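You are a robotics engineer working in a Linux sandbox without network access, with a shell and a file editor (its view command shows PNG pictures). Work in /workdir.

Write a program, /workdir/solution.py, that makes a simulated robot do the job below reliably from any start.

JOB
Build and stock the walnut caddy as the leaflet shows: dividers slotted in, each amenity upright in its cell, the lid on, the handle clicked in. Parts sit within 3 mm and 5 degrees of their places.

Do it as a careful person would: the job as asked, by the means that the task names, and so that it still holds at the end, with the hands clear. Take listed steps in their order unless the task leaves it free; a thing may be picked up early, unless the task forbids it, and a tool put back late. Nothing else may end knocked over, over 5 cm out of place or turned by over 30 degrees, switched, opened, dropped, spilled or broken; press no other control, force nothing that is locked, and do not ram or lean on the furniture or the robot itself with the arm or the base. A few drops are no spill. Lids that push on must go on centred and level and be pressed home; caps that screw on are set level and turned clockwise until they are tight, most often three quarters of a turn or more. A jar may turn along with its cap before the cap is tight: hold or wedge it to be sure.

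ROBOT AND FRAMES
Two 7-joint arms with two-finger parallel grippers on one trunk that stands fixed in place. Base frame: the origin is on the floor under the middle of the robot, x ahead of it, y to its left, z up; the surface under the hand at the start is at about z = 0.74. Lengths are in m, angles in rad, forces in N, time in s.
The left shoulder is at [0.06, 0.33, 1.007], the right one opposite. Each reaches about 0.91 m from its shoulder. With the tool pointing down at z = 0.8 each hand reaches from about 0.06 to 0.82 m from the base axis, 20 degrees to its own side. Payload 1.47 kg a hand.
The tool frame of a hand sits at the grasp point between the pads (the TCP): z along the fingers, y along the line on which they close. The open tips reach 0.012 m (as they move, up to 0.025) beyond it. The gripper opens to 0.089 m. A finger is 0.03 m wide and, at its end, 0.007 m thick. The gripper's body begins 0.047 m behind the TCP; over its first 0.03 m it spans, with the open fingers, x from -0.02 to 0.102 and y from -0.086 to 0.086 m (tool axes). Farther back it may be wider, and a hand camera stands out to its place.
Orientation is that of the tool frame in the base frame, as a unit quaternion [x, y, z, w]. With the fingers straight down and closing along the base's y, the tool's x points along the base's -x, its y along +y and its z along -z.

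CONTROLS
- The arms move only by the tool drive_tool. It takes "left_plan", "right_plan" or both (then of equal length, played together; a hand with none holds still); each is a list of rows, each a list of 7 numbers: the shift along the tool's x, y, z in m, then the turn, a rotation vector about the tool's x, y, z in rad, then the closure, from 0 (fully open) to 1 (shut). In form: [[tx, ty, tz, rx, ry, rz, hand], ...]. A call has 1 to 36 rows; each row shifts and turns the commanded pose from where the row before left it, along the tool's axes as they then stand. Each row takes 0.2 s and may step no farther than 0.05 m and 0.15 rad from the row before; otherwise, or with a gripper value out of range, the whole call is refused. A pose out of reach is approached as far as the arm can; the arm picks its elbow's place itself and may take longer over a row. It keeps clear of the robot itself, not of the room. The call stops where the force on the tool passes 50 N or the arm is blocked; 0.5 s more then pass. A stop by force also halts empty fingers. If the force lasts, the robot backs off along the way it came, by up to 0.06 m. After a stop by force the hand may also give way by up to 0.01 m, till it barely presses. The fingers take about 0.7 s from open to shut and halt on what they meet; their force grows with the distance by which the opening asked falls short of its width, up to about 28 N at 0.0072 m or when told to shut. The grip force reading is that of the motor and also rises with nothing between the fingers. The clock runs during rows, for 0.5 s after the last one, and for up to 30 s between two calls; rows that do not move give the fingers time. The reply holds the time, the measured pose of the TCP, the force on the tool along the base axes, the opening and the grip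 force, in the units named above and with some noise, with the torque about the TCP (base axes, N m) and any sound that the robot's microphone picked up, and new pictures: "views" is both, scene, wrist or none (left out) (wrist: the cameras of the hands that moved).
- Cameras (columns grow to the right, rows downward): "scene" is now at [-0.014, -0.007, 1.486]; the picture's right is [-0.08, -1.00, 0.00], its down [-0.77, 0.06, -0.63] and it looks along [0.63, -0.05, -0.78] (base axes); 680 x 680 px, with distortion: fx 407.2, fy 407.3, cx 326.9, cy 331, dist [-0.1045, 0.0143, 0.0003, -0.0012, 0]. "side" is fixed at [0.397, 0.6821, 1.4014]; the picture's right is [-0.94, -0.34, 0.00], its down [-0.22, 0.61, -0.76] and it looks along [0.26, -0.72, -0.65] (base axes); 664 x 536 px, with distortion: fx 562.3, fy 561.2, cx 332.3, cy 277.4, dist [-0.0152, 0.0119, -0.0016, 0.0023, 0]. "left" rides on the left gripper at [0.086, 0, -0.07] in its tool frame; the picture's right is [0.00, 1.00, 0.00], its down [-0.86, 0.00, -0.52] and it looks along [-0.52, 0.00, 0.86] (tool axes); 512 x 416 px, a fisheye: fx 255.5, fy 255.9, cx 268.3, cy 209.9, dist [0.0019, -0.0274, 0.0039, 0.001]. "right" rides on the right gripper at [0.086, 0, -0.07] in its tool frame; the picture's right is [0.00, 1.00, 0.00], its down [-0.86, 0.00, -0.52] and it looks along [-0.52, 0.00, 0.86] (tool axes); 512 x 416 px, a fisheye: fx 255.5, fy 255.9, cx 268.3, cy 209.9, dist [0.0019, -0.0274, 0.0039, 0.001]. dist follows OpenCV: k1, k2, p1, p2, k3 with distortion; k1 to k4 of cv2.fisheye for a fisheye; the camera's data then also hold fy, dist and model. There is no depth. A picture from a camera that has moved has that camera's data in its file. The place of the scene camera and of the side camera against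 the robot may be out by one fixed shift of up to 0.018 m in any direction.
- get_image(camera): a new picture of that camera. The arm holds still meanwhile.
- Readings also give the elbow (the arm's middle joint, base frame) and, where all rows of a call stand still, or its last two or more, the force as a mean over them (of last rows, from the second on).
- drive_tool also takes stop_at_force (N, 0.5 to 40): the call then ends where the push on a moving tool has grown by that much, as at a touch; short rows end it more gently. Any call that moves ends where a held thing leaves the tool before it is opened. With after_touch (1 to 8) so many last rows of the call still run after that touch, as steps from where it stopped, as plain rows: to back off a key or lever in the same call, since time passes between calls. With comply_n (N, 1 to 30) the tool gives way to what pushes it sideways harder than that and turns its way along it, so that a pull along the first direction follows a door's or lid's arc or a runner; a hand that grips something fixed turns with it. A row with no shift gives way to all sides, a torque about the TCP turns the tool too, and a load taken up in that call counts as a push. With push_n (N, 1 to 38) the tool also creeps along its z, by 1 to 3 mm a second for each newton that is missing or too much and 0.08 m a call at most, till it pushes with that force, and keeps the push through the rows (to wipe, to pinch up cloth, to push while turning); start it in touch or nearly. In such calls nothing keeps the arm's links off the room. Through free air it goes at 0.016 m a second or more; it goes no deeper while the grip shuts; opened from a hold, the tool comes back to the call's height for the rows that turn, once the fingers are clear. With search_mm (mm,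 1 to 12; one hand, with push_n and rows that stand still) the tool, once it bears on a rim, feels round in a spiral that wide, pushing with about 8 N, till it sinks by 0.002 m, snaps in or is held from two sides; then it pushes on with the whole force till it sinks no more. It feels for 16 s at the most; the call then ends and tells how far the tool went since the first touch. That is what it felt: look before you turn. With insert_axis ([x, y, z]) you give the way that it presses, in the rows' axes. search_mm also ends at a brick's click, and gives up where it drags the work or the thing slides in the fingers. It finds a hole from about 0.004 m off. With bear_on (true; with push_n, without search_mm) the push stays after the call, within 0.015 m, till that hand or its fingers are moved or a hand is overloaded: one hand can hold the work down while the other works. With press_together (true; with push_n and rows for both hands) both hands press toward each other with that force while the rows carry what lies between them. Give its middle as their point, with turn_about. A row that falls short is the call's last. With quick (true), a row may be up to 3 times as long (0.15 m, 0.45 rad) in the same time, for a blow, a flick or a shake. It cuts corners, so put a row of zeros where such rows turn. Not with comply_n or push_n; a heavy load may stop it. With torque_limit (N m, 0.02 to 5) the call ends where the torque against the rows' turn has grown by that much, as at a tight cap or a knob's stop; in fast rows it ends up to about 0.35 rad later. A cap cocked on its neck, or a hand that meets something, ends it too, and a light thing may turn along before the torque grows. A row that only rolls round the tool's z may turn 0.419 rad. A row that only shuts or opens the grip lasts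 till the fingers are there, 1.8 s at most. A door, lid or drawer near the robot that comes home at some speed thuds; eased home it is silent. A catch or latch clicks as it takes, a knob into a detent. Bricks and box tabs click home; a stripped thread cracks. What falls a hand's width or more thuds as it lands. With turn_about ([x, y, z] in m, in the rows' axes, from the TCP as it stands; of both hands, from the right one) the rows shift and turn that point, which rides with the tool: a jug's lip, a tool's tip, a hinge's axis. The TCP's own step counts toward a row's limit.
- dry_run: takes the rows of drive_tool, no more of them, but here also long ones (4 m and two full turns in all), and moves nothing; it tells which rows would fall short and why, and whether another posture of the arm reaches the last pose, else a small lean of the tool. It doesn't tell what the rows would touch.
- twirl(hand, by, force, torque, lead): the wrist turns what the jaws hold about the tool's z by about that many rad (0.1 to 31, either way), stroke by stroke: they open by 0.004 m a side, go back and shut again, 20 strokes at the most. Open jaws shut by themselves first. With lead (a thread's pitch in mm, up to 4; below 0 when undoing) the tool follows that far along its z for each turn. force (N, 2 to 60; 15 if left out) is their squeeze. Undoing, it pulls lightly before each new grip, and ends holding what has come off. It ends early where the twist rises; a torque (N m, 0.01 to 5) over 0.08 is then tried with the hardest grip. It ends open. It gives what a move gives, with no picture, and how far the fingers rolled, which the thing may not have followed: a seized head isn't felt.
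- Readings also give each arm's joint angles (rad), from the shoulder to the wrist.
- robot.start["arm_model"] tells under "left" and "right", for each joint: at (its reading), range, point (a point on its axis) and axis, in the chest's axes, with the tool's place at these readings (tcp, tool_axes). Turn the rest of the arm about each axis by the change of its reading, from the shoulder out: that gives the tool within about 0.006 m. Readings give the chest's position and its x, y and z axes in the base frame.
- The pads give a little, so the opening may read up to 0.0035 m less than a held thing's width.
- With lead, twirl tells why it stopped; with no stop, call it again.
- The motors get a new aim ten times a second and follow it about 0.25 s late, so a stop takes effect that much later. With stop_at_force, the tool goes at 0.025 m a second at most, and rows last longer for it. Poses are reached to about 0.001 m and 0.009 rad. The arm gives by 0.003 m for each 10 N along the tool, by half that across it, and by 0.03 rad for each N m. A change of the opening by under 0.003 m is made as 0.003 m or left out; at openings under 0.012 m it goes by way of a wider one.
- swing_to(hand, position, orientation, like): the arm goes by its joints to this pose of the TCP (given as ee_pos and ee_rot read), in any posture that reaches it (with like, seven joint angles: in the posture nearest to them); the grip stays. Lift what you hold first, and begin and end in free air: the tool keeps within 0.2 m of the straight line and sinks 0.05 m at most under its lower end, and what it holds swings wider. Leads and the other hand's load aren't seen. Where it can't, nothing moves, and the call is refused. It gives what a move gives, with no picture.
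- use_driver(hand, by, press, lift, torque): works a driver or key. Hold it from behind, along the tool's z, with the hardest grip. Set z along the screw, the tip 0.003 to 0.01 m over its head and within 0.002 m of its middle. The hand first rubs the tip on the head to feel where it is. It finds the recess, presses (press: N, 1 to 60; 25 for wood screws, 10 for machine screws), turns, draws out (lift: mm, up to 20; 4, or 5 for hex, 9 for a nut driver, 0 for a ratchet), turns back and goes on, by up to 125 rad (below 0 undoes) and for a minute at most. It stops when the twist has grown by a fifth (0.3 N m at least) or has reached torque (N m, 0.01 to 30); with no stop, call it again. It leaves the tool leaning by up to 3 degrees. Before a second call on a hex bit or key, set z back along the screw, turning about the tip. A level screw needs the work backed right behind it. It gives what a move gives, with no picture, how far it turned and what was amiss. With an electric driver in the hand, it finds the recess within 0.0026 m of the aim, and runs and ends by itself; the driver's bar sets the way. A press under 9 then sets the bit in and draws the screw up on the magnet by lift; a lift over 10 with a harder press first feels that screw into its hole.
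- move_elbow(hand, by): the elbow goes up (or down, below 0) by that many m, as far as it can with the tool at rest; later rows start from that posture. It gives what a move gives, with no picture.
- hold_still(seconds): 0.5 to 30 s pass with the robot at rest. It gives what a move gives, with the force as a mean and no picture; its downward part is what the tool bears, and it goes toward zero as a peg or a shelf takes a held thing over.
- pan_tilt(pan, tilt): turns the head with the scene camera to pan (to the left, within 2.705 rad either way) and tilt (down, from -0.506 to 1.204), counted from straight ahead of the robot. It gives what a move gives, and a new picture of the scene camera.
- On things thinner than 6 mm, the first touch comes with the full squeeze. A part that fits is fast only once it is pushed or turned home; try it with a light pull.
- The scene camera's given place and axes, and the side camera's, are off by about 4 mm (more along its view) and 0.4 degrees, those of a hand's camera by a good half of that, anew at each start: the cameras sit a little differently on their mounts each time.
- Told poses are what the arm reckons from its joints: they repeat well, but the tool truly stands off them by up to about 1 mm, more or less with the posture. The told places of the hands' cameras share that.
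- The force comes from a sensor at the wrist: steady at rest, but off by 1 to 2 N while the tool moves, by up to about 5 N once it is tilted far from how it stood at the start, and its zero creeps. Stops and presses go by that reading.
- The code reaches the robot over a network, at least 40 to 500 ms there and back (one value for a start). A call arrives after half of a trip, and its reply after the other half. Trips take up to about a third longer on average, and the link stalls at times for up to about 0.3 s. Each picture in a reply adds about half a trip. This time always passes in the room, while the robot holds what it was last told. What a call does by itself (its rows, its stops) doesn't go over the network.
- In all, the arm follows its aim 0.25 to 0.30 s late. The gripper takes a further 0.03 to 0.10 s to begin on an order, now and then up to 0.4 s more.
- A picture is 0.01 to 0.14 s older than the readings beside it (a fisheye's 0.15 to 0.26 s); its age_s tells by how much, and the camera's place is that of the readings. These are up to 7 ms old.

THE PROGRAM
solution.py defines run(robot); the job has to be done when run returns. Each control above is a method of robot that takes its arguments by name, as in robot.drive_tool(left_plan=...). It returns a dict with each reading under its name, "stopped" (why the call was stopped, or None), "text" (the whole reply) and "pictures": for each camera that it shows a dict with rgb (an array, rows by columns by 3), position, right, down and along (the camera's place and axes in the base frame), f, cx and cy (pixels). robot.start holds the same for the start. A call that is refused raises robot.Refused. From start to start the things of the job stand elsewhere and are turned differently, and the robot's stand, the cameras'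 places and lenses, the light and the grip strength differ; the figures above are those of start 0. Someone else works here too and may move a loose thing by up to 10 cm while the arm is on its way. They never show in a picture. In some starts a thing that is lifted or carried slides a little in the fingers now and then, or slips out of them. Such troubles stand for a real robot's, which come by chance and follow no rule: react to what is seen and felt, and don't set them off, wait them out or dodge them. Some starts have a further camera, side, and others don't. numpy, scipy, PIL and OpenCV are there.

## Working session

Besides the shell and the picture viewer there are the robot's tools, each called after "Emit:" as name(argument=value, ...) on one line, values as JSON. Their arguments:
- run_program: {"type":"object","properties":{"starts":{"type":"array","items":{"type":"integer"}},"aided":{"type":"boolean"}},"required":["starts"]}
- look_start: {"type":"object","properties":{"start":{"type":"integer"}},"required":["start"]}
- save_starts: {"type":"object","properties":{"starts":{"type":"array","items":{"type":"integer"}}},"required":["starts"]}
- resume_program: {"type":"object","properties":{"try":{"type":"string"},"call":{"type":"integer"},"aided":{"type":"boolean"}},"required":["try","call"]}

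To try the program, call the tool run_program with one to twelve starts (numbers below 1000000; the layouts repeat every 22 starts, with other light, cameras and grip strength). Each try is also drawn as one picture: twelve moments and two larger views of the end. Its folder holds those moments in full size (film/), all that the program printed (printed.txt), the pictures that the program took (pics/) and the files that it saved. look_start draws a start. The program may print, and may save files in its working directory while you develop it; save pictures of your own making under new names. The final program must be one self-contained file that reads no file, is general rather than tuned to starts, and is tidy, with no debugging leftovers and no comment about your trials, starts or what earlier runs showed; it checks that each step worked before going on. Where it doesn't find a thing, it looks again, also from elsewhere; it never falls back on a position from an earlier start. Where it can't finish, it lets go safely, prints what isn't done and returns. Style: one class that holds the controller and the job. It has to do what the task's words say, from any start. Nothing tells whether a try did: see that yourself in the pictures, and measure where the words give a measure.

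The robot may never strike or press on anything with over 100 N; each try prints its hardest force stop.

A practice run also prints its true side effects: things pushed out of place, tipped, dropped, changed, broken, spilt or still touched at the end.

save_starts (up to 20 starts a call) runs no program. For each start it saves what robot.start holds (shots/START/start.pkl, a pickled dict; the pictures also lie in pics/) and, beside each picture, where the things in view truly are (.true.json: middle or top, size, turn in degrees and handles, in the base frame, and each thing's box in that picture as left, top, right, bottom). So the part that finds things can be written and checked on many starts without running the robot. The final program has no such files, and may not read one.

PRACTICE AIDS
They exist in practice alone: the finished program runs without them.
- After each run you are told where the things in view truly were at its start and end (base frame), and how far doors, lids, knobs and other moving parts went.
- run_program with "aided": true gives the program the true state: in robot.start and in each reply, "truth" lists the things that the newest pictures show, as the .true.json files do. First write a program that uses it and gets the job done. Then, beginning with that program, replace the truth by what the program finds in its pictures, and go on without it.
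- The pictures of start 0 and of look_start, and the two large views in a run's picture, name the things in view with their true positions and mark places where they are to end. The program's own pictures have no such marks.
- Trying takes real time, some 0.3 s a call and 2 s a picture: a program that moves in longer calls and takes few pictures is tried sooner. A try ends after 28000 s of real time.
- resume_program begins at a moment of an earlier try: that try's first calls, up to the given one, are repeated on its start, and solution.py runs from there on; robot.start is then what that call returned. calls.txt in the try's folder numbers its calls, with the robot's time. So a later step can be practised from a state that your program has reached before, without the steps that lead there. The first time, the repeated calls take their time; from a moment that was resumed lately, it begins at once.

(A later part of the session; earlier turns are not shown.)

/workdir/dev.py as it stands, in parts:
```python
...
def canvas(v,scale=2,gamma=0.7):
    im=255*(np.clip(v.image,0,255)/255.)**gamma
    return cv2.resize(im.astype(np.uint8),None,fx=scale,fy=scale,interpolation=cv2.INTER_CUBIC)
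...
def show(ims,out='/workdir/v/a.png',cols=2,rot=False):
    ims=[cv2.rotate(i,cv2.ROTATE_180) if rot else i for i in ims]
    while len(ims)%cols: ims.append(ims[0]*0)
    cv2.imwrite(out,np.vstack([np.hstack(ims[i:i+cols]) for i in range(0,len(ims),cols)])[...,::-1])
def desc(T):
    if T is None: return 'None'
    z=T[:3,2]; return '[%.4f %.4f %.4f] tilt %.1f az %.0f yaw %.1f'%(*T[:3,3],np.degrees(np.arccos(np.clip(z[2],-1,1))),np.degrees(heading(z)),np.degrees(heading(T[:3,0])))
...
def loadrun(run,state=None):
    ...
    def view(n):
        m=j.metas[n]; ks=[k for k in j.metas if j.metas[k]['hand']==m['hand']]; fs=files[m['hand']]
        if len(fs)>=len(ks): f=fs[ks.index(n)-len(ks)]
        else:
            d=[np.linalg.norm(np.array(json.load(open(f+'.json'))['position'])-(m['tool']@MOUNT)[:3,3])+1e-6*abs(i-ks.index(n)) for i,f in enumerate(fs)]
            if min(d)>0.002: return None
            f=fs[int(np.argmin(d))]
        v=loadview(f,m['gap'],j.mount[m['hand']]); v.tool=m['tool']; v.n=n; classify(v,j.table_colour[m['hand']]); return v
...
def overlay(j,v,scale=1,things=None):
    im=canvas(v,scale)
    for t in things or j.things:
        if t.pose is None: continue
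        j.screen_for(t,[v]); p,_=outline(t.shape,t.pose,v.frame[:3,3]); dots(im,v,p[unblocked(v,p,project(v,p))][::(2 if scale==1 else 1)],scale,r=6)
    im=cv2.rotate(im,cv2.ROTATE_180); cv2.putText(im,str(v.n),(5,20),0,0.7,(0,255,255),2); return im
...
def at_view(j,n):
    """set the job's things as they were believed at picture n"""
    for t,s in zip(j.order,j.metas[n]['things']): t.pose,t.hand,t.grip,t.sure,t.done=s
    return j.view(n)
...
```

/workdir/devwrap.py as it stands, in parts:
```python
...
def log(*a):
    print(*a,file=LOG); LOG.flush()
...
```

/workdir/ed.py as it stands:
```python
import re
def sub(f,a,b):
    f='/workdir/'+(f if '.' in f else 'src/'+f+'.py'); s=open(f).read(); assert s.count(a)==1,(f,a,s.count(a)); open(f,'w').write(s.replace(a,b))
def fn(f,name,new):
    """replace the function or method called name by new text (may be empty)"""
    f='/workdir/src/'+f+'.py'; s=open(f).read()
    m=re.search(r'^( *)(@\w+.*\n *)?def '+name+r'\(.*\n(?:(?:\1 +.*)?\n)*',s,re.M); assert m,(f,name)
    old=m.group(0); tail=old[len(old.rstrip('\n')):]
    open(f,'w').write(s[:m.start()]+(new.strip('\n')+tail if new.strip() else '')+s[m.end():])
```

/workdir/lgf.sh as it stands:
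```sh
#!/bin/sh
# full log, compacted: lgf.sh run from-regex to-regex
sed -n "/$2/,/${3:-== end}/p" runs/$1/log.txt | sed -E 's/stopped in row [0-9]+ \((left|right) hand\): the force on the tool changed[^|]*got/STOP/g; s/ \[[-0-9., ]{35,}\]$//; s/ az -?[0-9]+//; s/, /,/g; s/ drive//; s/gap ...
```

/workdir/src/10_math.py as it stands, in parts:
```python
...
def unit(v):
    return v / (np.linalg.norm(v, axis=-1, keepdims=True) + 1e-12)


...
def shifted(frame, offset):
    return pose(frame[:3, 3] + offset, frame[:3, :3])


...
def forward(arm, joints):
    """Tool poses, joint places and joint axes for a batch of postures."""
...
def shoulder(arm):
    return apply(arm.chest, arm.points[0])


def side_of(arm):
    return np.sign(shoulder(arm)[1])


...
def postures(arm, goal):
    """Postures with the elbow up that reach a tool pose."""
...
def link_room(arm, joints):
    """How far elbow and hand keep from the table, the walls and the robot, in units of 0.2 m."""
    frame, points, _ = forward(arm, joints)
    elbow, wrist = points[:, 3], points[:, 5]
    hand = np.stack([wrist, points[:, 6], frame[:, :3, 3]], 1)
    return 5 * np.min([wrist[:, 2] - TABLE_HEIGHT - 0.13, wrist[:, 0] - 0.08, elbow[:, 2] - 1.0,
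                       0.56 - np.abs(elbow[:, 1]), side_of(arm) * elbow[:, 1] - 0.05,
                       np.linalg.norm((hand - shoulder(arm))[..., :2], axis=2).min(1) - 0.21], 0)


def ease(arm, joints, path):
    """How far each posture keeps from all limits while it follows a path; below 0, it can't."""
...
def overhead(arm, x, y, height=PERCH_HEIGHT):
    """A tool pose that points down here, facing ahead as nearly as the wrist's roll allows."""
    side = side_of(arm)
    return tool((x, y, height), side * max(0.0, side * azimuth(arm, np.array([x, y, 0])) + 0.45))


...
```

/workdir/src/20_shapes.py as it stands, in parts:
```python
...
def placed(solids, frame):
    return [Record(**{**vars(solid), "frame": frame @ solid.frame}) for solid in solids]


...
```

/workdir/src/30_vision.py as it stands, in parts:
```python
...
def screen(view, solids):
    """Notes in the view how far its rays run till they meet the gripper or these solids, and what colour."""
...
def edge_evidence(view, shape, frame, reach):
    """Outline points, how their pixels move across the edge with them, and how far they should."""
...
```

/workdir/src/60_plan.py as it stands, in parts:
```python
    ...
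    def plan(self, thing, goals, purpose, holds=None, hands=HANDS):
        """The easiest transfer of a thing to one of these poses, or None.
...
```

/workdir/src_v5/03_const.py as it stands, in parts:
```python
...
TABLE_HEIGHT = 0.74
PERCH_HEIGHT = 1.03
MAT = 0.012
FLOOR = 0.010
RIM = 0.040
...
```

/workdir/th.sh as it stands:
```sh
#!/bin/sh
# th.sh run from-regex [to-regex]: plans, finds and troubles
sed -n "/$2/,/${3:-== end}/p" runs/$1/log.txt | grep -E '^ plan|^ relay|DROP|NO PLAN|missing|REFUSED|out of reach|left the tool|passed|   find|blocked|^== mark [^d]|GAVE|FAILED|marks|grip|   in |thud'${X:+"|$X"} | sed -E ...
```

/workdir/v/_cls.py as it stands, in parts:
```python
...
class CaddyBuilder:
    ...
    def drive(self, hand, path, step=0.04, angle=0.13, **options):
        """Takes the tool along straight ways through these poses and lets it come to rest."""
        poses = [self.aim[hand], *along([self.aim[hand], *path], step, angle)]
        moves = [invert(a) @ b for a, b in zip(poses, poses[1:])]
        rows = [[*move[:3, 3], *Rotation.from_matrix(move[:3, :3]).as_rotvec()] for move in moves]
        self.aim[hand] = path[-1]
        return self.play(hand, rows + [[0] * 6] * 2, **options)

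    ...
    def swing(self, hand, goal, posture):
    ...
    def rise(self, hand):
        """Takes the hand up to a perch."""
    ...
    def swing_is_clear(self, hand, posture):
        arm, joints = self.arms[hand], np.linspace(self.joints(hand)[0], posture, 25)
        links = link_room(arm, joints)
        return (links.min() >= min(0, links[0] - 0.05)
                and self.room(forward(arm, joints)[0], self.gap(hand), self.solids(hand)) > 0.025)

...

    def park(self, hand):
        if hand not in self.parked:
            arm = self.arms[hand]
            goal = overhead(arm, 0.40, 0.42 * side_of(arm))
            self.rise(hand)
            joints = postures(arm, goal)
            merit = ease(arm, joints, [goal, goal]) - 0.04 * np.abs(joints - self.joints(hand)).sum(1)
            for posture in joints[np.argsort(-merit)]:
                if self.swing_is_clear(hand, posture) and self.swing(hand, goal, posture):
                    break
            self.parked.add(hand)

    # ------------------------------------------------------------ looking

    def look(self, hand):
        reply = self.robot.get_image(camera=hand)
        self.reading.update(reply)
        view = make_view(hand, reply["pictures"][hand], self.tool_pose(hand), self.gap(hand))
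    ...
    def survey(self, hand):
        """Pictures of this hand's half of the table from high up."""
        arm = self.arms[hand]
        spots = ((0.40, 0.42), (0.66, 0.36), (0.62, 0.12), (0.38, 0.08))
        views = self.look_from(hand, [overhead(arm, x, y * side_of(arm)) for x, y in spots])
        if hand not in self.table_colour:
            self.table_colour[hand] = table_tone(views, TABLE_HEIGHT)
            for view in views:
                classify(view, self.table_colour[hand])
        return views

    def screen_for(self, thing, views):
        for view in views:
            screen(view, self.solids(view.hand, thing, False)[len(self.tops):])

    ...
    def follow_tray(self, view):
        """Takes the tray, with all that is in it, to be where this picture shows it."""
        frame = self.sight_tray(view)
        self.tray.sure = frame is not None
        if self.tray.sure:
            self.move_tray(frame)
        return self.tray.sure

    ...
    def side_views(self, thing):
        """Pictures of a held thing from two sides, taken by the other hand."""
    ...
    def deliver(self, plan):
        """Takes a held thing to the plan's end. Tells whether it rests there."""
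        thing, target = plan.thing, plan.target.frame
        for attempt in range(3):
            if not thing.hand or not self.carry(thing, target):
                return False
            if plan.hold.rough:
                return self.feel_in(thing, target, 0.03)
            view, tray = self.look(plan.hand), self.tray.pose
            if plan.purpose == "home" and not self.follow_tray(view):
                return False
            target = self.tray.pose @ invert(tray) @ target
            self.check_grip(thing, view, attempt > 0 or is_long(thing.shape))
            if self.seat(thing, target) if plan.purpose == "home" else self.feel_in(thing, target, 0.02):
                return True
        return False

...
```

```bash
cd /workdir; N=42 W=110 ./th.sh 023_start69 "plan mouth rinse" "mark skip"; echo; N=60 W=110 ./th.sh 023_start69 "plan shoe sponge" "FAILED the cotton" | grep -v "^marks\|^grip"
```

```text
plan mouth rinse home r (sl10 w0.7 r26.2)>(sl10 w0.7 r30.0) c0.5 g22
grip .020 28.0 [-0.5 0.4 -0.1] [-.126 -0.33 .317]
DROP mouth rinse [.702 -.177 .860] tilt 0.1 yaw -23.1
find mouth rinse 3 [.698 -.224 .769] tilt 88.7 yaw -86.2 1.15
plan hand cream aside r (sl0 w0.7 r30.0)>(sl0 w0.7 r30.0) c0.2 g22
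grip .020 27.5 [-0.3 0.5 0.2] [.434 .057 0.01 ]
in [0. 0. 0.] [0.6 0.4 0.4]
plan mouth rinse aside r (sl1 w1.7 r2.7)>(sl0 w1.7 r6.5) c0.6 g7
grip .032 28.2 [-0.1 0.5 0.5] [ .252 .610 -.029]
in [0. 0. 0.] [1.8 0.7 0.8]
plan mouth rinse home r (sl36 w1.9 r3.7)>(sl55 w2.7 r1.4) c3.1 g22
grip .032 27.9 [-0.5 0.4 0.4] [-.162 -.197 -.051]
in [0. 0. 0.] [-0.5 0.1 0.5]
find mouth rinse 3 [.360 .227 .757] tilt 87.6 yaw 147.5 1.18
plan mouth rinse home r (sl37 w1.9 r4.2)>(sl55 w2.7 r1.4) c3.1 g22
grip .031 27.7 [-0.7 0.7 0.1] [.092 .106 .546]
in [0. 0. 0.] [0.4 0.3 1.8]
find mouth rinse 3 [.363 .225 .757] tilt 87.9 yaw -32.7 1.17
plan mouth rinse home r (sl37 w1.9 r4.1)>(sl55 w2.7 r1.4) c3.1 g22
grip .031 27.3 [-0.6 0.5 0.3] [-.217 .542 .811]
in [0. 0. 0.] [ 0.2 0.9 -0.1]
find mouth rinse 2 [.363 .226 .757] tilt 89.0 yaw 134.5 1.09
plan mouth rinse home r (sl36 w1.9 r4.0)>(sl55 w2.7 r1.4) c3.1 g22
grip .032 27.9 [-0.4 0.2 -0.1] [-.050 -.058 .444]
in [0. 0. 0.] [0.5 0.3 0.3]
find mouth rinse 3 [.364 .227 .757] tilt 88.1 yaw 145.6 1.17
plan mouth rinse home r (sl37 w2.0 r4.1)>(sl55 w2.7 r1.4) c3.1 g22
grip .031 27.6 [-0.3 0.2 0.1] [-.187 .051 .672]
in [0. 0. 0.] [0.3 0.7 0.2]
find mouth rinse 3 [.365 .226 .757] tilt 88.1 yaw -34.3 1.17
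plan mouth rinse home r (sl37 w2.0 r4.1)>(sl55 w2.7 r1.4) c3.1 g22
grip .031 27.2 [-0.6 0.4 -0.4] [.638 .525 .785]
in [0. 0. 0.] [ 0.6 0.4 -0.1]
find mouth rinse 2 [.366 .227 .757] tilt 88.2 yaw -34.8 1.11
plan mouth rinse home r (sl37 w2.0 r4.1)>(sl55 w2.7 r1.4) c3.1 g22
grip .031 27.6 [-0.3 0.1 0. ] [-0.21 -.278 .913]
in [0. 0. 0.] [ 1. 1.5 -0.2]
find mouth rinse 3 [.367 .228 .756] tilt 88.3 yaw 158.6 1.17
plan mouth rinse home r (sl37 w2.0 r4.1)>(sl55 w2.7 r1.4) c3.1 g22
grip .031 27.4 [-0.7 0. 0.1] [-.639 .582 .239]
in [0. 0. 0.] [-0.5 0.7 0.2]
find mouth rinse 3 [.367 .229 .756] tilt 88.5 yaw -35.3 1.15

plan shoe sponge home r (sl0 w1.9 r14.4)>(sl0 w2.3 r2.6) c0.2 g22
#907 t1910 r [.609, -0.15, .951] gap .043 0.0 heard: thud 
DROP shoe sponge [.609 -.152 .872] tilt 0.3 yaw -96.9
find shoe sponge 3 [.706 -.205 .769] tilt 89.7 yaw -65.7 1.25
plan shaving foam aside r (sl0 w1.8 r30.0)>(sl0 w1.9 r30.0) c0.1 g22
in [0. 0. 0.] [ 0.9 0.6 -0.6]
plan shoe sponge aside r (sl1 w3.4 r7.7)>(sl0 w2.6 r7.7) c0.8 g22
in [0. 0. 0.] [-0.5 0.1 0.4]
plan shoe sponge aside l (sl45 w1.7 r4.8)>(sl45 w1.2 r19.1) c2.9 g22
in [0. 0. 0.] [ 0.5 -0.6 -0.5]
plan shoe sponge home l (sl0 w2.2 r30.0)>(sl0 w2.0 r2.6) c0.2 g22
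in [0. 0. 0.] [-0.8 -0.5 0.9]
== mark shoe sponge call 983 t2071 cpu 154
plan cotton buds home r (sl0 w2.6 r30.0)>(sl0 w2.2 r1.8) c0.2 g22
DROP cotton buds [.559 .026 .835] tilt 0.3 yaw -90.4
find cotton buds 3 [.557 .018 .787] tilt 35.4 yaw 87.2 1.16
NO PLAN cotton buds
find cotton buds 3 [.557 .018 .787] tilt 35.6 yaw 87.3 1.21
NO PLAN cotton buds
find cotton buds 3 [.557 .018 .787] tilt 35.4 yaw 87.5 1.15
NO PLAN cotton buds
find cotton buds 3 [.557 .018 .787] tilt 35.3 yaw 87.3 1.22
NO PLAN cotton buds
find cotton buds 3 [.557 .018 .787] tilt 35.6 yaw 87.3 1.22
NO PLAN cotton buds
find cotton buds 3 [.558 .018 .787] tilt 35.4 yaw 87.5 1.18
NO PLAN cotton buds
find cotton buds 3 [.558 .018 .787] tilt 35.3 yaw 87.4 1.21
NO PLAN cotton buds
find cotton buds 3 [.557 .018 .787] tilt 35.7 yaw 87.3 1.21
plan cotton buds home l (sl26 w1.7 r-1.4)>(sl10 w2.2 r1.0) c1.4 g7
find cotton buds 3 [.557 .018 .787] tilt 35.6 yaw 87.7 1.19
```

```bash
cd /workdir; W=330 N=14 ./lgf.sh 023_start69 "plan mouth rinse home r (sl36 w1.9" | cut -c1-330 | tail -9; grep -h "out of reach" runs/023_*/log.txt | sed -E 's/.*row [0-9]+: //; s/[0-9.]+/N/g' | cut -c1-90 | sort | uniq -c
```

```text
  #368 t814 r [0.313,0.2558,0.8018] e[-0.2 -0.2 0.0|-0 -4 -1] F [-0.4,0.6,0.0] T [-0.09,-0.03,-0.03] 0.0559 0.0
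  #369 t816 r [0.3131,0.2557,0.7715] e[-0.1 -0.3 -0.3|-0 -4 -1] F [-0.2,0.5,0.0] T [-0.06,-0.02,-0.03] 0.0559 0.0
  #370 t818 r [0.313,0.2558,0.7717] e[-0.2 -0.2 -0.1|-0 -4 -1] F [-0.5,0.4,0.4] T [-0.08,-0.06,-0.02] 0.0324 27.9
   grip 0.0324 27.9 [-0.5  0.4  0.4] [-0.1622 -0.1975 -0.0517]
  #371 t820 r [0.3128,0.2556,0.8689] e[-0.4 -0.4 1.1|-0 -4 -1] F [-0.5,0.9,-0.6] T [-0.11,-0.04,-0.04] 0.0324 27.8
  #372 t826 r [0.6019,0.1192,0.8686] e[-0.0 -0.3 0.8|1 -2 1] F [-0.7,0.5,-0.4] T [-0.08,-0.04,-0.09] 0.0324 27.8
   tray right [0.5583 0.0548 0.7520] tilt 0.0 yaw 0.2 0.34
  #374 t828 r [0.6019,0.1192,0.8686] e[-0.0 -0.3 0.8|0 -2 -1] F [-0.7,0.3,-0.4] T [-0.06,-0.03,-0.07] 0.0324 28.2
  #375 t833 r [0.3132,0.2552,0.8687] e[0.2 -0.6 1.0|1 2 -2] F [-0.5,0.7,-0.8] T [-0.1,-0.05,-0.04] 0.0324 27.9
      1 the arm is stretched; short by N m and N rad) [N, N, N, N, -N, N, -N]
      4 the arm would meet the other arm; short by N m and N rad) [-N, N, N, N, -N, N, -N]
     24 the arm would meet the other arm; short by N m and N rad) [N, N, N, N, -N, N, N]
      1 the arm would meet the other arm; short by N m and N rad) | stopped in row N (left hand): 
```

```bash
cd /workdir; cat > t.py <<'E'
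from dev import *
j=loadrun('023_start69'); v=at_view(j,373); print(desc(j.tray.pose)); j.screen_for(j.tray,[v]); 
pts,rates,off,found=edge_evidence(v,j.tray.shape,j.tray.pose,4); print(len(pts),found.sum())
show([overlay(j,v,1,[j.tray]),cv2.rotate(canvas(v,1),cv2.ROTATE_180)])
E
python t.py; grep -h "   tray" runs/02[03]*/log.txt | awk '{print int($NF*10)}' | sort -n | uniq -c
```

```text
[0.5574 0.0546 0.7519] tilt 0.0 az 67 yaw -0.0
73 38
      8 3
      1 4
      5 6
    229 7
    796 8
     65 9
```

View /workdir/v/a.png

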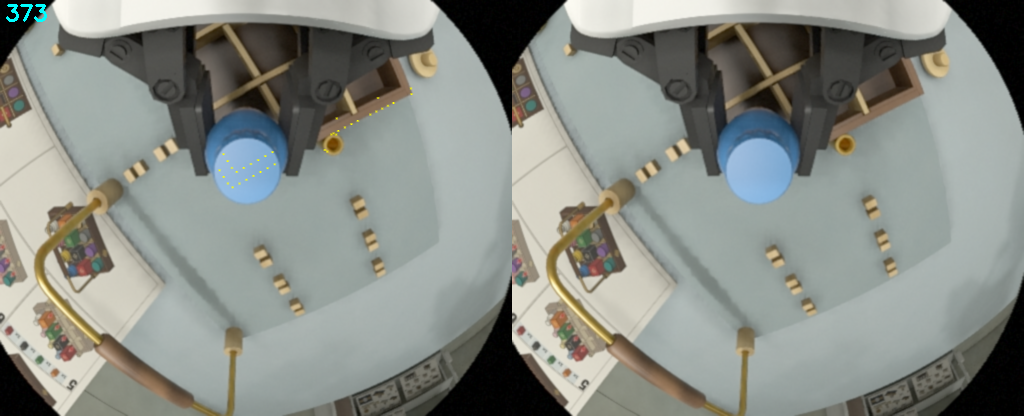

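```bash
cd /workdir; N=40 W=100 ./th.sh 023_start80 "mark shoe sponge" "mark cotton" | grep -v "^marks\|^grip"; N=60 W=100 ./th.sh 023_start80 "mark face scrub" "mark foot soak" | grep -v "^marks\|^grip";  N=40 W=100 ./th.sh 023_start68 "mark hair balm" "mark bath foam" | grep -v "^marks\|^grip"
```

```text
== mark shoe sponge call 441 t1076 cpu 146
plan cotton buds home l (sl10 w2.2 r30.0)>(sl10 w1.8 r1.1) c0.5 g22
in [0. 0. 0.] [-0.8 -0.2 -1. ]
== mark cotton buds call 455 t1104 cpu 147
== mark face scrub call 501 t1204 cpu 149
plan body butter home l (sl0 w2.7 r30.0)>(sl0 w2.6 r3.4) c0.4 g22
DROP body butter [.546 .088 .823] tilt 0.2 yaw 127.5
find body butter 3 [.545 -.009 .769] tilt 88.5 yaw -91.2 1.13
plan body butter aside r (sl2 w2.2 r9.2)>(sl0 w2.3 r8.8) c0.7 g22
in [0. 0. 0.] [ 1. -0. 0.7]
plan body butter aside r (sl54 w1.7 r6.2)>(sl35 w1.7 r17.3) c2.8 g22
in [0. 0. 0.] [-0.3 0.7 0.8]
plan body butter home l (sl0 w2.7 r30.0)>(sl0 w2.6 r3.4) c0.2 g22
in [0. 0. 0.] [-0.3 -0.2 0. ]
== mark body butter call 572 t1369 cpu 155
plan foot soak home l (sl0 w1.1 r22.1)>(sl0 w1.2 r3.0) c0.1 g22
DROP foot soak [.555 .128 .846] tilt 0.2 yaw 44.9
find foot soak 3 [.561 .123 .761] tilt 0.1 yaw 0.0 0.94
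NO PLAN foot soak
find foot soak 3 [.561 .123 .761] tilt 0.1 yaw -0.0 0.97
NO PLAN foot soak
find foot soak 3 [.561 .123 .761] tilt 0.1 yaw 0.0 0.9
NO PLAN foot soak
find foot soak 3 [.561 .123 .761] tilt 0.1 yaw 0.0 0.92
NO PLAN foot soak
find foot soak 3 [.561 .123 .761] tilt 0.2 yaw -0.0 0.95
find foot soak 3 [.561 .123 .761] tilt 0.1 yaw -0.0 0.95
NO PLAN foot soak
find foot soak 3 [.561 .123 .761] tilt 0.1 yaw 0.0 0.91
plan foot soak home l (sl20 w1.3 r-1.3)>(sl20 w1.6 r0.4) c0.9 g14
find foot soak 3 [.561 .123 .761] tilt 0.2 yaw -0.0 0.92
find foot soak 3 [.561 .123 .761] tilt 0.1 yaw -0.0 0.92
plan foot soak home l (sl20 w1.3 r-1.3)>(sl20 w1.6 r0.4) c0.9 g14
in [0. 0. 0.] [0.3 1. 0.3]
== mark foot soak call 641 t1578 cpu 226
== mark hair balm call 263 t585 cpu 96
plan bath foam home r (sl0 w0.7 r18.0)>(sl0 w0.6 r14.2) c0.3 g22
DROP bath foam [.648 -.087 .835] tilt 0.2 yaw -17.6
find bath foam 3 [.579 -.054 .769] tilt 88.6 yaw -64.7 1.02
missing foot soak .05946971655673654
find foot soak 3 [.569 -.077 .751] tilt 0.0 yaw 0.0 0.78
find foot soak 11 [.569 -.077 .751] tilt 0.1 yaw 0.0 0.87
find foot soak 3 [.569 -.077 .751] tilt 0.0 yaw -0.0 0.79
find foot soak 11 [.569 -.077 .751] tilt 0.0 yaw -0.0 0.89
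find foot soak 3 [.569 -.077 .751] tilt 0.1 yaw -0.0 0.82
plan foot soak aside l (sl0 w1.5 r12.6)>(sl0 w1.4 r30.0) c0.1 g22
find foot soak 3 [.569 -.077 .751] tilt 0.1 yaw -0.0 0.83
plan foot soak aside l (sl0 w1.5 r12.7)>(sl0 w1.4 r30.0) c0.1 g22
find foot soak 3 [.569 -.077 .751] tilt 0.1 yaw -0.0 0.84
plan foot soak aside l (sl0 w1.5 r12.8)>(sl0 w1.4 r30.0) c0.1 g22
in [0. 0. 0.] [ 0.6 -0.6 -0.1]
plan bath foam aside r (sl19 w3.1 r3.1)>(sl20 w2.5 r3.9) c1.5 g7
in [0. 0. 0.] [-0.3 1.3 1.9]
plan bath foam aside l (sl45 w1.5 r3.7)>(sl45 w1.1 r23.3) c2.9 g22
in [0. 0. 0.] [ 0.1 -0.2 1.2]
plan bath foam home l (sl0 w0.8 r30.0)>(sl0 w0.7 r12.8) c0.1 g22
in [0. 0. 0.] [ 0.3 -0.2 -0.3]
== mark bath foam call 426 t960 cpu 169
```

```bash
cd /workdir; python - <<'E'
import re,glob,collections,numpy as np
D=collections.defaultdict(list)
for f in glob.glob('runs/0[12][0-9]_*/log.txt'):
    if int(f[5:8])<19: continue
    for l in open(f):
        m=re.match(r'   track (.*?) \[.* (-?[0-9.]+) moved',l)
        if m: D[m.group(1)].append((float(m.group(2)),f[5:-8]))
for k,v in D.items():
    a=np.array([x for x,_ in v]); print(k.ljust(14),len(a),np.percentile(a,[5,25,50]).round(2),[(x,r[1:3]+r[-3:]) for x,r in sorted(v)[:4] if x<0.7])
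E
cat mkcol.sh; wc -l samples.py train.py; grep -h "meet the other" runs/023_*/log.txt | grep -v "0.34[0-9]*, -0.24\|0.06 0" | cut -c1-60 | head -7
```

```text
long divider   128 [0.58 1.02 1.08] [(0.43, '19t30'), (0.47, '19t30'), (0.51, '19t30'), (0.56, '19t30')]
short divider  163 [0.94 0.99 1.08] []
mouth rinse    106 [0.94 1.01 1.08] []
hair balm      89 [1.   1.06 1.16] []
bath foam      94 [0.94 1.01 1.14] []
foot soak      87 [0.63 0.76 0.94] [(0.41, '23t68'), (0.46, '23t68'), (0.56, '23t68'), (0.62, '20t45')]
hand cream     102 [0.71 0.86 0.91] [(0.05, '23t80'), (0.6, '23t67'), (0.68, '20t45'), (0.69, '23t67')]
sewing kit     86 [0.88 0.99 1.04] []
shoe sponge    100 [0.72 0.79 0.82] [(0.61, '19t39'), (0.66, '20t61'), (0.68, '20t61'), (0.68, '23t69')]
cotton buds    103 [0.9  1.06 1.1 ] []
shaving foam   106 [0.96 1.11 1.15] []
cream jar      59 [0.84 0.9  1.  ] [(0.61, '20t56')]
face scrub     95 [0.91 1.02 1.1 ] [(0.0, '23t78'), (0.0, '23t78')]
body butter    92 [0.86 1.02 1.08] [(0.0, '23t69'), (0.0, '23t69'), (0.0, '23t69')]
lid            73 [0.84 0.95 1.06] [(0.25, '23t78')]
handle         16 [0.95 0.97 1.01] []
(printf '\n# Tones relative to the table, in hundredths: means, spreads and correlations.\nCOLOURS = {\n'; cat v/colours.txt; echo '}') > src/05_colours.py
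  40 samples.py
  24 train.py
  64 total
  #790 t1672 drive r [0.4574, -0.0579, 0.9136] e[136.8 -55.0
  #794 t1684 drive r [0.4512, -0.0555, 0.8847] e[19.2 -5.1 -
  #795 t1685 drive r [0.4512, -0.0555, 0.8847] e[17.2 -10.9 
  #796 t1686 drive r [0.4512, -0.0555, 0.8847] e[51.0 -11.1 
  #797 t1687 drive r [0.4512, -0.0555, 0.8847] e[45.7 -26.0 
  #1175 t2497 drive l [0.3398, -0.2384, 0.9029] e[-22.6 46.2
  #1178 t2503 drive l [0.3399, -0.2379, 0.9029] e[-22.5 46.7
```

```bash
cd /workdir; cat samples.py train.py; grep -n -B7 -A2 "#790 " runs/023_start67/log.txt | sed -E 's/ F \[.*gap/ gap/' | cut -c1-260; grep  "#794 " runs/023_start67/log.txt | cut -c1-420; grep -h "force on the tool passed\|over 50\|passed" runs/023_start67/log.txt | cut -c1-330
```

```text
from dev import *
def collect(j,v,table,S,cap=150):
    rays,shown,shape=pixel_rays(v.lens,*v.image.shape[:2]); screen(v,[]); eye=v.frame[:3,3]; rays=rays@v.frame[:3,:3].T
    sol=j.fixtures[:1]+j.fixtures[4:]+[s for t in j.things if t.pose is not None for s in placed(t.shape.solids,t.pose)]
    lab=np.array([s.colour for s in sol]+['none'],object)
    d0,w0=cast(eye,rays,sol); d1,w1=cast(eye,rays,sol,2.5*MM); d2,w2=cast(eye,rays,sol,-1.2*MM)
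    ok=(v.depth.ravel()>0.2)&(lab[w0]==lab[w1])&(lab[w0]==lab[w2])
    t=balanced(v,table); px=lattice(np.arange(1.0,v.image.shape[0]+1,3),np.arange(1.0,v.image.shape[1]+1,3))[:,::-1]
    val=lookup(t,px); L=lab[w0]
    g=eye+rays*((0.74-eye[2])/rays[:,2])[:,None]
    L[(w1<0)&(rays[:,2]<0)&(g[:,0]>0.25)&(g[:,0]<0.9)&(np.abs(g[:,1])<0.62)]='table'
    for c in set(L[ok])-{'none'}:
        x=val[ok&(L==c)]; S.setdefault(c,[]).append(x[np.random.permutation(len(x))[:cap*(4 if c=='table' else 1)]])
def shots():
    from tr import truth
    S={}
    for i in range(24):
        j=fresh(i); T=truth(i); ld=min([t for t in T if t['name']=='long divider'],key=lambda t:t['centre'][0])['centre']; j.tray.pose=pose([ld[0]-0.122,ld[1]+0.02,0.752]); j.furnish()
        for t in T:
            th=next(x for x in j.things if x.pose is None and t['name'].startswith(x.name)); th.pose=true_pose(t,th.shape)
        j.handle.pose=shifted(j.tray.pose,[0.197,0.18,0])@pose(rotation=turn(Z*np.pi/2))
        for cam in HANDS:
            v=loadview(f'shots/{i}/pics/000_{cam}'); table=table_tone([v],0.74)
            fit_edges([v],j.tray.shape,j.tray.pose,[1e-6]*6,reaches=(5,4,3,2),mount=np.zeros(6))
            collect(j,v,table,S,400)
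    pickle.dump({k:np.vstack(v) for k,v in S.items()},open('v/S_shots.pkl','wb'))
def run(name,last=9999):
    j=loadrun(name); S={}; ns=list(j.metas)
    first=next(n for n in ns if j.metas[n]['things'][1][0] is not None)
    for n in ns:
        if n>last: break
        at_view(j,max(n,first)); v=j.view(n)
        if v is None or j.tray.pose[2,2]<0.9999 or abs(np.linalg.det(j.tray.pose)-1)>1e-4: continue
        if any(t.pose is None for t in j.things) and n>first: continue
        collect(j,v,j.table_colour[v.hand],S)
    print(name,{k:sum(map(len,v)) for k,v in S.items()})
    pickle.dump({k:np.vstack(v) for k,v in S.items()},open(f'v/S_{name}.pkl','wb'))
if __name__=='__main__':
    for a in sys.argv[1:]:
        shots() if a=='shots' else run(*[int(x) if x.isdigit() else x for x in a.split(':')])
import pickle,numpy as np,glob
rng=np.random.default_rng(0); S={}
for f in sorted(glob.glob('v/S_*.pkl')):
    for k,v in pickle.load(open(f,'rb')).items(): S.setdefault(k,[]).append(v[rng.permutation(len(v))[:(9000 if 'shots' in f else 3000)]])
S={k:100*np.vstack(v).astype(float) for k,v in S.items()}
K=dict(table=4,paper=4,blue=2,yellow=2,pink=2,white=3,red=2,black=3,green=2,orange=2,teal=2,purple=2,grey=3,cream=3,wood=3,walnut=3,label=3,brass=2)
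out=['\n# How the colours show, as clusters of tones relative to the table: share, means, spreads, correlations.','COLOURS = {']
for k,n in K.items():
    x=S[k]; x=x[rng.permutation(len(x))[:15000]]; best=None
    for rep in range(4):
        mu=x[rng.permutation(len(x))[:n]].copy(); C=np.array([np.cov(x.T)]*n); w=np.ones(n)/n
        for it in range(50):
            d=np.array([np.einsum('ni,ij,nj->n',x-m,np.linalg.inv(c),x-m) for m,c in zip(mu,C)])
            p=w[:,None]*(1+d/5)**-4/np.sqrt(np.linalg.det(C))[:,None]; tot=p.sum(0)+3e-7; r=p/tot; u=r*8/(5+d)
            w=r.sum(1)/r.sum(); mu=u@x/u.sum(1)[:,None]
            C=np.array([((x-m).T*a)@(x-m)/b.sum()+np.diag([.3,.3,10]) for m,a,b in zip(mu,u,r)])
        ll=np.log(tot).mean()
        if best is None or ll>best[0]: best=(ll,w,mu,C)
    _,w,mu,C=best; rows=[]
    for i in np.argsort(-w):
        sd=np.sqrt(np.diag(C[i])); r=C[i]/np.outer(sd,sd)
        rows.append('(%s)'%', '.join(['%.2f'%w[i]]+['%d'%round(a) for a in mu[i]]+['%.1f'%a for a in sd[:2]]+['%d'%round(sd[2])]+['%.2f'%(0.97*a+0) for a in (r[0,1],r[0,2],r[1,2])]))
    head='    "%s": ('%k; out.append(head+(',\n'+' '*len(head)).join(rows)+'),')
open('src/05_colours.py','w').write('\n'.join(out)+'\n}\n')
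983-  #786 t1664 drive l [0.454, -0.0136, 1.0301] e[0.2 -0.2 0.1|-1 3 2] gap 0.0888 0.0   
984-   tray left [0.5583 -0.0441 0.7524] tilt 0.0 az 60 yaw 0.3 0.89
985-   load left 1 shift [-0.1  0.2 -0.6] turn [-0.1 -2.4 -0.2] [0.52 0.58]
986-  #787 t1667 drive r [0.5599, -0.0722, 0.8744] e[0.7 0.1 6.4|-4 3 1] gap 0.0355 9.9   
987-  #788 t1668 drive r [0.5605, -0.0714, 0.8732] e[1.7 1.0 43.2|-4 6 1] gap 0.0355 10.3 stopped in row 3 (right hand): the force on the tool changed by as much as was asked; the commanded pose now lies on the row's line, as far along as the tool got stopped 
988-   in [0. 0. 0.] [ 0.8  0.6 40.2]
989-  #789 t1670 drive r [0.5603, -0.0716, 0.9196] e[-0.2 -0.2 0.3|1 -1 -0] gap 0.0355 9.5   
990:  #790 t1672 drive r [0.4574, -0.0579, 0.9136] e[136.8 -55.0 -5.7|17 148 -324] gap 0.0355 9.8 stopped in row 7 (left hand): the force on the tool passed its limit at 58 N (the readings are from after the stop) (hand on the other arm); the commanded pose is
991-  #791 t1677 drive r [0.4576, -0.0568, 0.8234] e[0.2 1.1 159.8|4 -9 7] gap 0.0355 9.9 stopped in row 25 (right hand): the force on the tool changed by as much as was asked; the commanded pose now lies on the row's line, as far along as the tool got stopped
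992-  #792 t1679 drive r [0.4586, -0.0569, 0.8234] e[1.0 -0.1 0.0|0 0 0] gap 0.0408 0.1   
  #794 t1684 drive r [0.4512, -0.0555, 0.8847] e[19.2 -5.1 -2.7|132 266 -592] F [9.3, -1.1, -2.2] T [0.19, 1.34, 0.13] gap 0.0888 0.0  right hand out of reach, approached as far as the arm can: row 7 (row 7: the arm would meet the other arm; short by 0.001 m and 0.052 rad) [-0.56, 0.375, 1.234, 2.108, -0.387, 0.955, -1.475]
  #790 t1672 drive r [0.4574, -0.0579, 0.9136] e[136.8 -55.0 -5.7|17 148 -324] F [3.8, 0.1, -3.7] T [-0.33, 0.39, -0.29] gap 0.0355 9.8 stopped in row 7 (left hand): the force on the tool passed its limit at 58 N (the readings are from after the stop) (hand on the other arm); the commanded pose is now the measured one right hand
  #798 t1689 drive r [0.4476, -0.068, 0.9361] e[-3.6 -12.5 -93.9|-18 31 -10] F [1.1, -2.3, 2.5] T [0.21, 0.12, 0.01] gap 0.0888 0.6 stopped in row 6 (left hand): the force on the tool passed its limit at 69 N (the readings are from after the stop) (hand on the other arm); the commanded pose is now the measured one stopped in row
  #800 t1702 swing r [0.4068, -0.1163, 1.0157]  F [-1.4, -3.8, 1.3] T [0.32, -0.16, 0.12] gap 0.0888 0.0 stopped (left hand): the force on the tool passed its limit at 59 N (the readings are from after the stop) (hand on the other arm); the commanded pose is now the measured one stopped (left hand): the force on the tool passed 
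```

```bash
cd /workdir; sed -n '968,983p' runs/023_start67/log.txt | sed -E 's/ F \[.*gap/ gap/; s/e\[[^]]*\]//' | cut -c1-150; grep -c "" v/S_*.pkl | cut -d: -f1 | tr '\n' ' '
```

```text
  #772 t1639 drive l [0.3869, -0.0088, 1.0075]  gap 0.0888 0.1   
  #774 t1644 swing l [0.4825, 0.0941, 1.0306]  gap 0.0888 0.1   
  #775 t1646 drive l [0.4819, 0.0954, 1.008]  gap 0.0888 0.3   
  #777 t1652 swing l [0.4003, 0.4193, 1.03]  gap 0.0888 0.1   
   tray left [0.5584 -0.0440 0.7521] tilt 0.0 az 59 yaw 0.3 0.88
   tray left [0.5587 -0.0450 0.7525] tilt 0.0 az 59 yaw 0.1 0.84
   load left 2 shift [-6.2  0.1 -9.8] turn [ 0.  -7.1  0.1] [0.49 0.59]
  #778 t1654 drive r [0.5606, -0.0688, 0.8747]  gap 0.0355 10.0   
  #779 t1655 drive r [0.5604, -0.0687, 0.8746]  gap 0.0355 9.4 stopped in row 3 (right hand): the force on the tool changed by as much as was asked; t
   in [0. 0. 0.] [ 1.9  2.5 40.9]
  #780 t1657 drive r [0.5606, -0.0703, 0.9175]  gap 0.0355 9.8   
  #781 t1658 drive r [0.5594, -0.0725, 0.9169]  gap 0.0355 10.0   
   tray right [0.5590 -0.0455 0.7518] tilt 0.0 az 60 yaw -0.1 0.83
  #783 t1660 swing l [0.4541, -0.0135, 1.0299]  gap 0.0888 0.1   
  #784 t1662 drive l [0.4539, -0.0138, 0.9746]  gap 0.0888 0.1   
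  #786 t1664 drive l [0.454, -0.0136, 1.0301]  gap 0.0888 0.0   
v/S_013_start9.pkl v/S_016_start11.pkl v/S_016_start5.pkl v/S_016_start7.pkl v/S_016_start9.pkl v/S_shots.pkl 
```

```bash
cd /workdir; cp -r src src_v6; cat > e1.py <<'E'
from ed import *
sub('10_math','''    """How far elbow and hand keep from the table, the walls and the robot, in units of 0.2 m."""
    frame, points, _ = forward(arm, joints)
    elbow, wrist = points[:, 3], points[:, 5]
    hand = np.stack([wrist, points[:, 6], frame[:, :3, 3]], 1)
''','''    """How far elbow and hand keep from the table, the walls, the shoulders and the parked hand, in units of 0.2 m."""
    frame, points, _ = forward(arm, joints)
    elbow, wrist = points[:, 3], points[:, 5]
    hand = np.stack([wrist, points[:, 6], frame[:, :3, 3]], 1)[:, :, None, :2]
    posts = np.array([shoulder(arm)[:2], shoulder(arm)[:2] * [1, -1], np.array(PARK) * [1, -side_of(arm)]])
''')
sub('10_math','np.linalg.norm((hand - shoulder(arm))[..., :2], axis=2).min(1) - 0.21], 0)','(np.linalg.norm(hand - posts, axis=3) - [0.21, 0.25, 0.21]).min((1, 2))], 0)')
sub('03_const','PERCH_HEIGHT = 1.03\n','PERCH_HEIGHT = 1.03\nPARK = (0.40, 0.42)\n')
fn('50_class','park','''
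    def park(self, hand):
        """Takes the hand out to its own side. Where no swing is clear, it first goes straight that way."""
        arm = self.arms[hand]
        goal = overhead(arm, PARK[0], PARK[1] * side_of(arm))
        joints = postures(arm, goal)
        for _ in range(5):
            if hand in self.parked:
                return
            self.rise(hand)
            merit = ease(arm, joints, [goal, goal]) - 0.04 * np.abs(joints - self.joints(hand)).sum(1)
            if any(self.swing_is_clear(hand, p) and self.swing(hand, goal, p) for p in joints[np.argsort(-merit)]):
                self.parked.add(hand)
            else:
                self.drive(hand, [shifted(self.aim[hand], unit((goal - self.aim[hand])[:3, 3]) * 0.08)])
        raise RuntimeError(f"the {hand} arm can't get clear")
''')
sub('55_look','spots = ((0.40, 0.42), ','spots = (PARK, ')
sub('55_look','''        for view in views:
            screen(view, self.solids(view.hand, thing, False)[len(self.tops):])
''','''        for view in views:
            solids, load = self.solids(view.hand, thing, False)[len(self.tops):], self.load(view.hand)
            screen(view, solids + (placed(load.shape.solids, load.pose) if load and load is not thing else []))
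''')
sub('65_carry','''            if plan.purpose == "home" and not self.follow_tray(view):
                return False
''','''            if plan.purpose == "home" and not (self.follow_tray(view)
                                               or any(map(self.follow_tray, self.side_views(thing)))):
                return False
''')
E
python e1.py; cat ev.py | head -40; (python samples.py 019_start23 019_start30 019_start35 019_start36 019_start39 020_start45 020_start56 020_start57 020_start58 020_start61 020_start63 023_start66 023_start68 023_start69 023_start78 023_start80 > v/samp.log 2>&1 &)
```

```text
from dev import *
import dev
dev.log=lambda *a:None
for run in sys.argv[1:]:
    j=loadrun(run); ns=list(j.metas); first=next(n for n in ns if j.metas[n]['things'][1][0] is not None)
    at_view(j,first); V=[j.view(n) for n in ns if n<first]; out=[]
    for t in j.things[1:]:
        if t.pose is None or 'divider' in t.name and not any(t is d for d in j.dividers[1:3]): continue
        if t.shape.solids[0].colour not in PALE+('wood','brass','red','pink'): continue
        true=t.pose; t.guess=None; t.pose=None; j.find(t,V); s=t.score; e=misfit(t.shape,t.guess,true)
        orig=j.trials; c=apply(true,t.shape.middle)
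        ls=dev.likely_spots; dev.likely_spots=lambda *a:[p for p in ls(*a) if np.hypot(p[0]-c[0],p[1]-c[1])>0.06]
        t.guess=None; j.find(t,V); dev.likely_spots=ls
        out.append('%s %.2f(%.1f,%.0f)/%.2f'%(t.name[:6],s,e[0]*1000,e[1]/DEG,t.score)); t.pose=true
    print(run,' '.join(out)); out=[]
    for a,b in zip(ns,ns[1:]):
        for i,t in enumerate(j.things):
            A,B=j.metas[a]['things'][i],j.metas[b]['things'][i]
            if A[1] and not B[1] and B[0] is not None and abs(np.linalg.det(B[0])-1)<1e-4:
                v=at_view(j,b); j.track(t,[v]); s=t.score
                F=t.pose if t.pose is not None else t.guess; keep=j.things[i]
                o=''
                if t.shape.symmetry>2:
                    t.pose=shifted(F,[-0.052 if F[0,3]>j.tray.pose[0,3]-0.02 else -0.09,0,0]); j.track(t,[v]); o='/%.2f'%t.score
                out.append('%s %.2f%s'%(t.name[:6],s,o))
    print('   put',' '.join(out))
```

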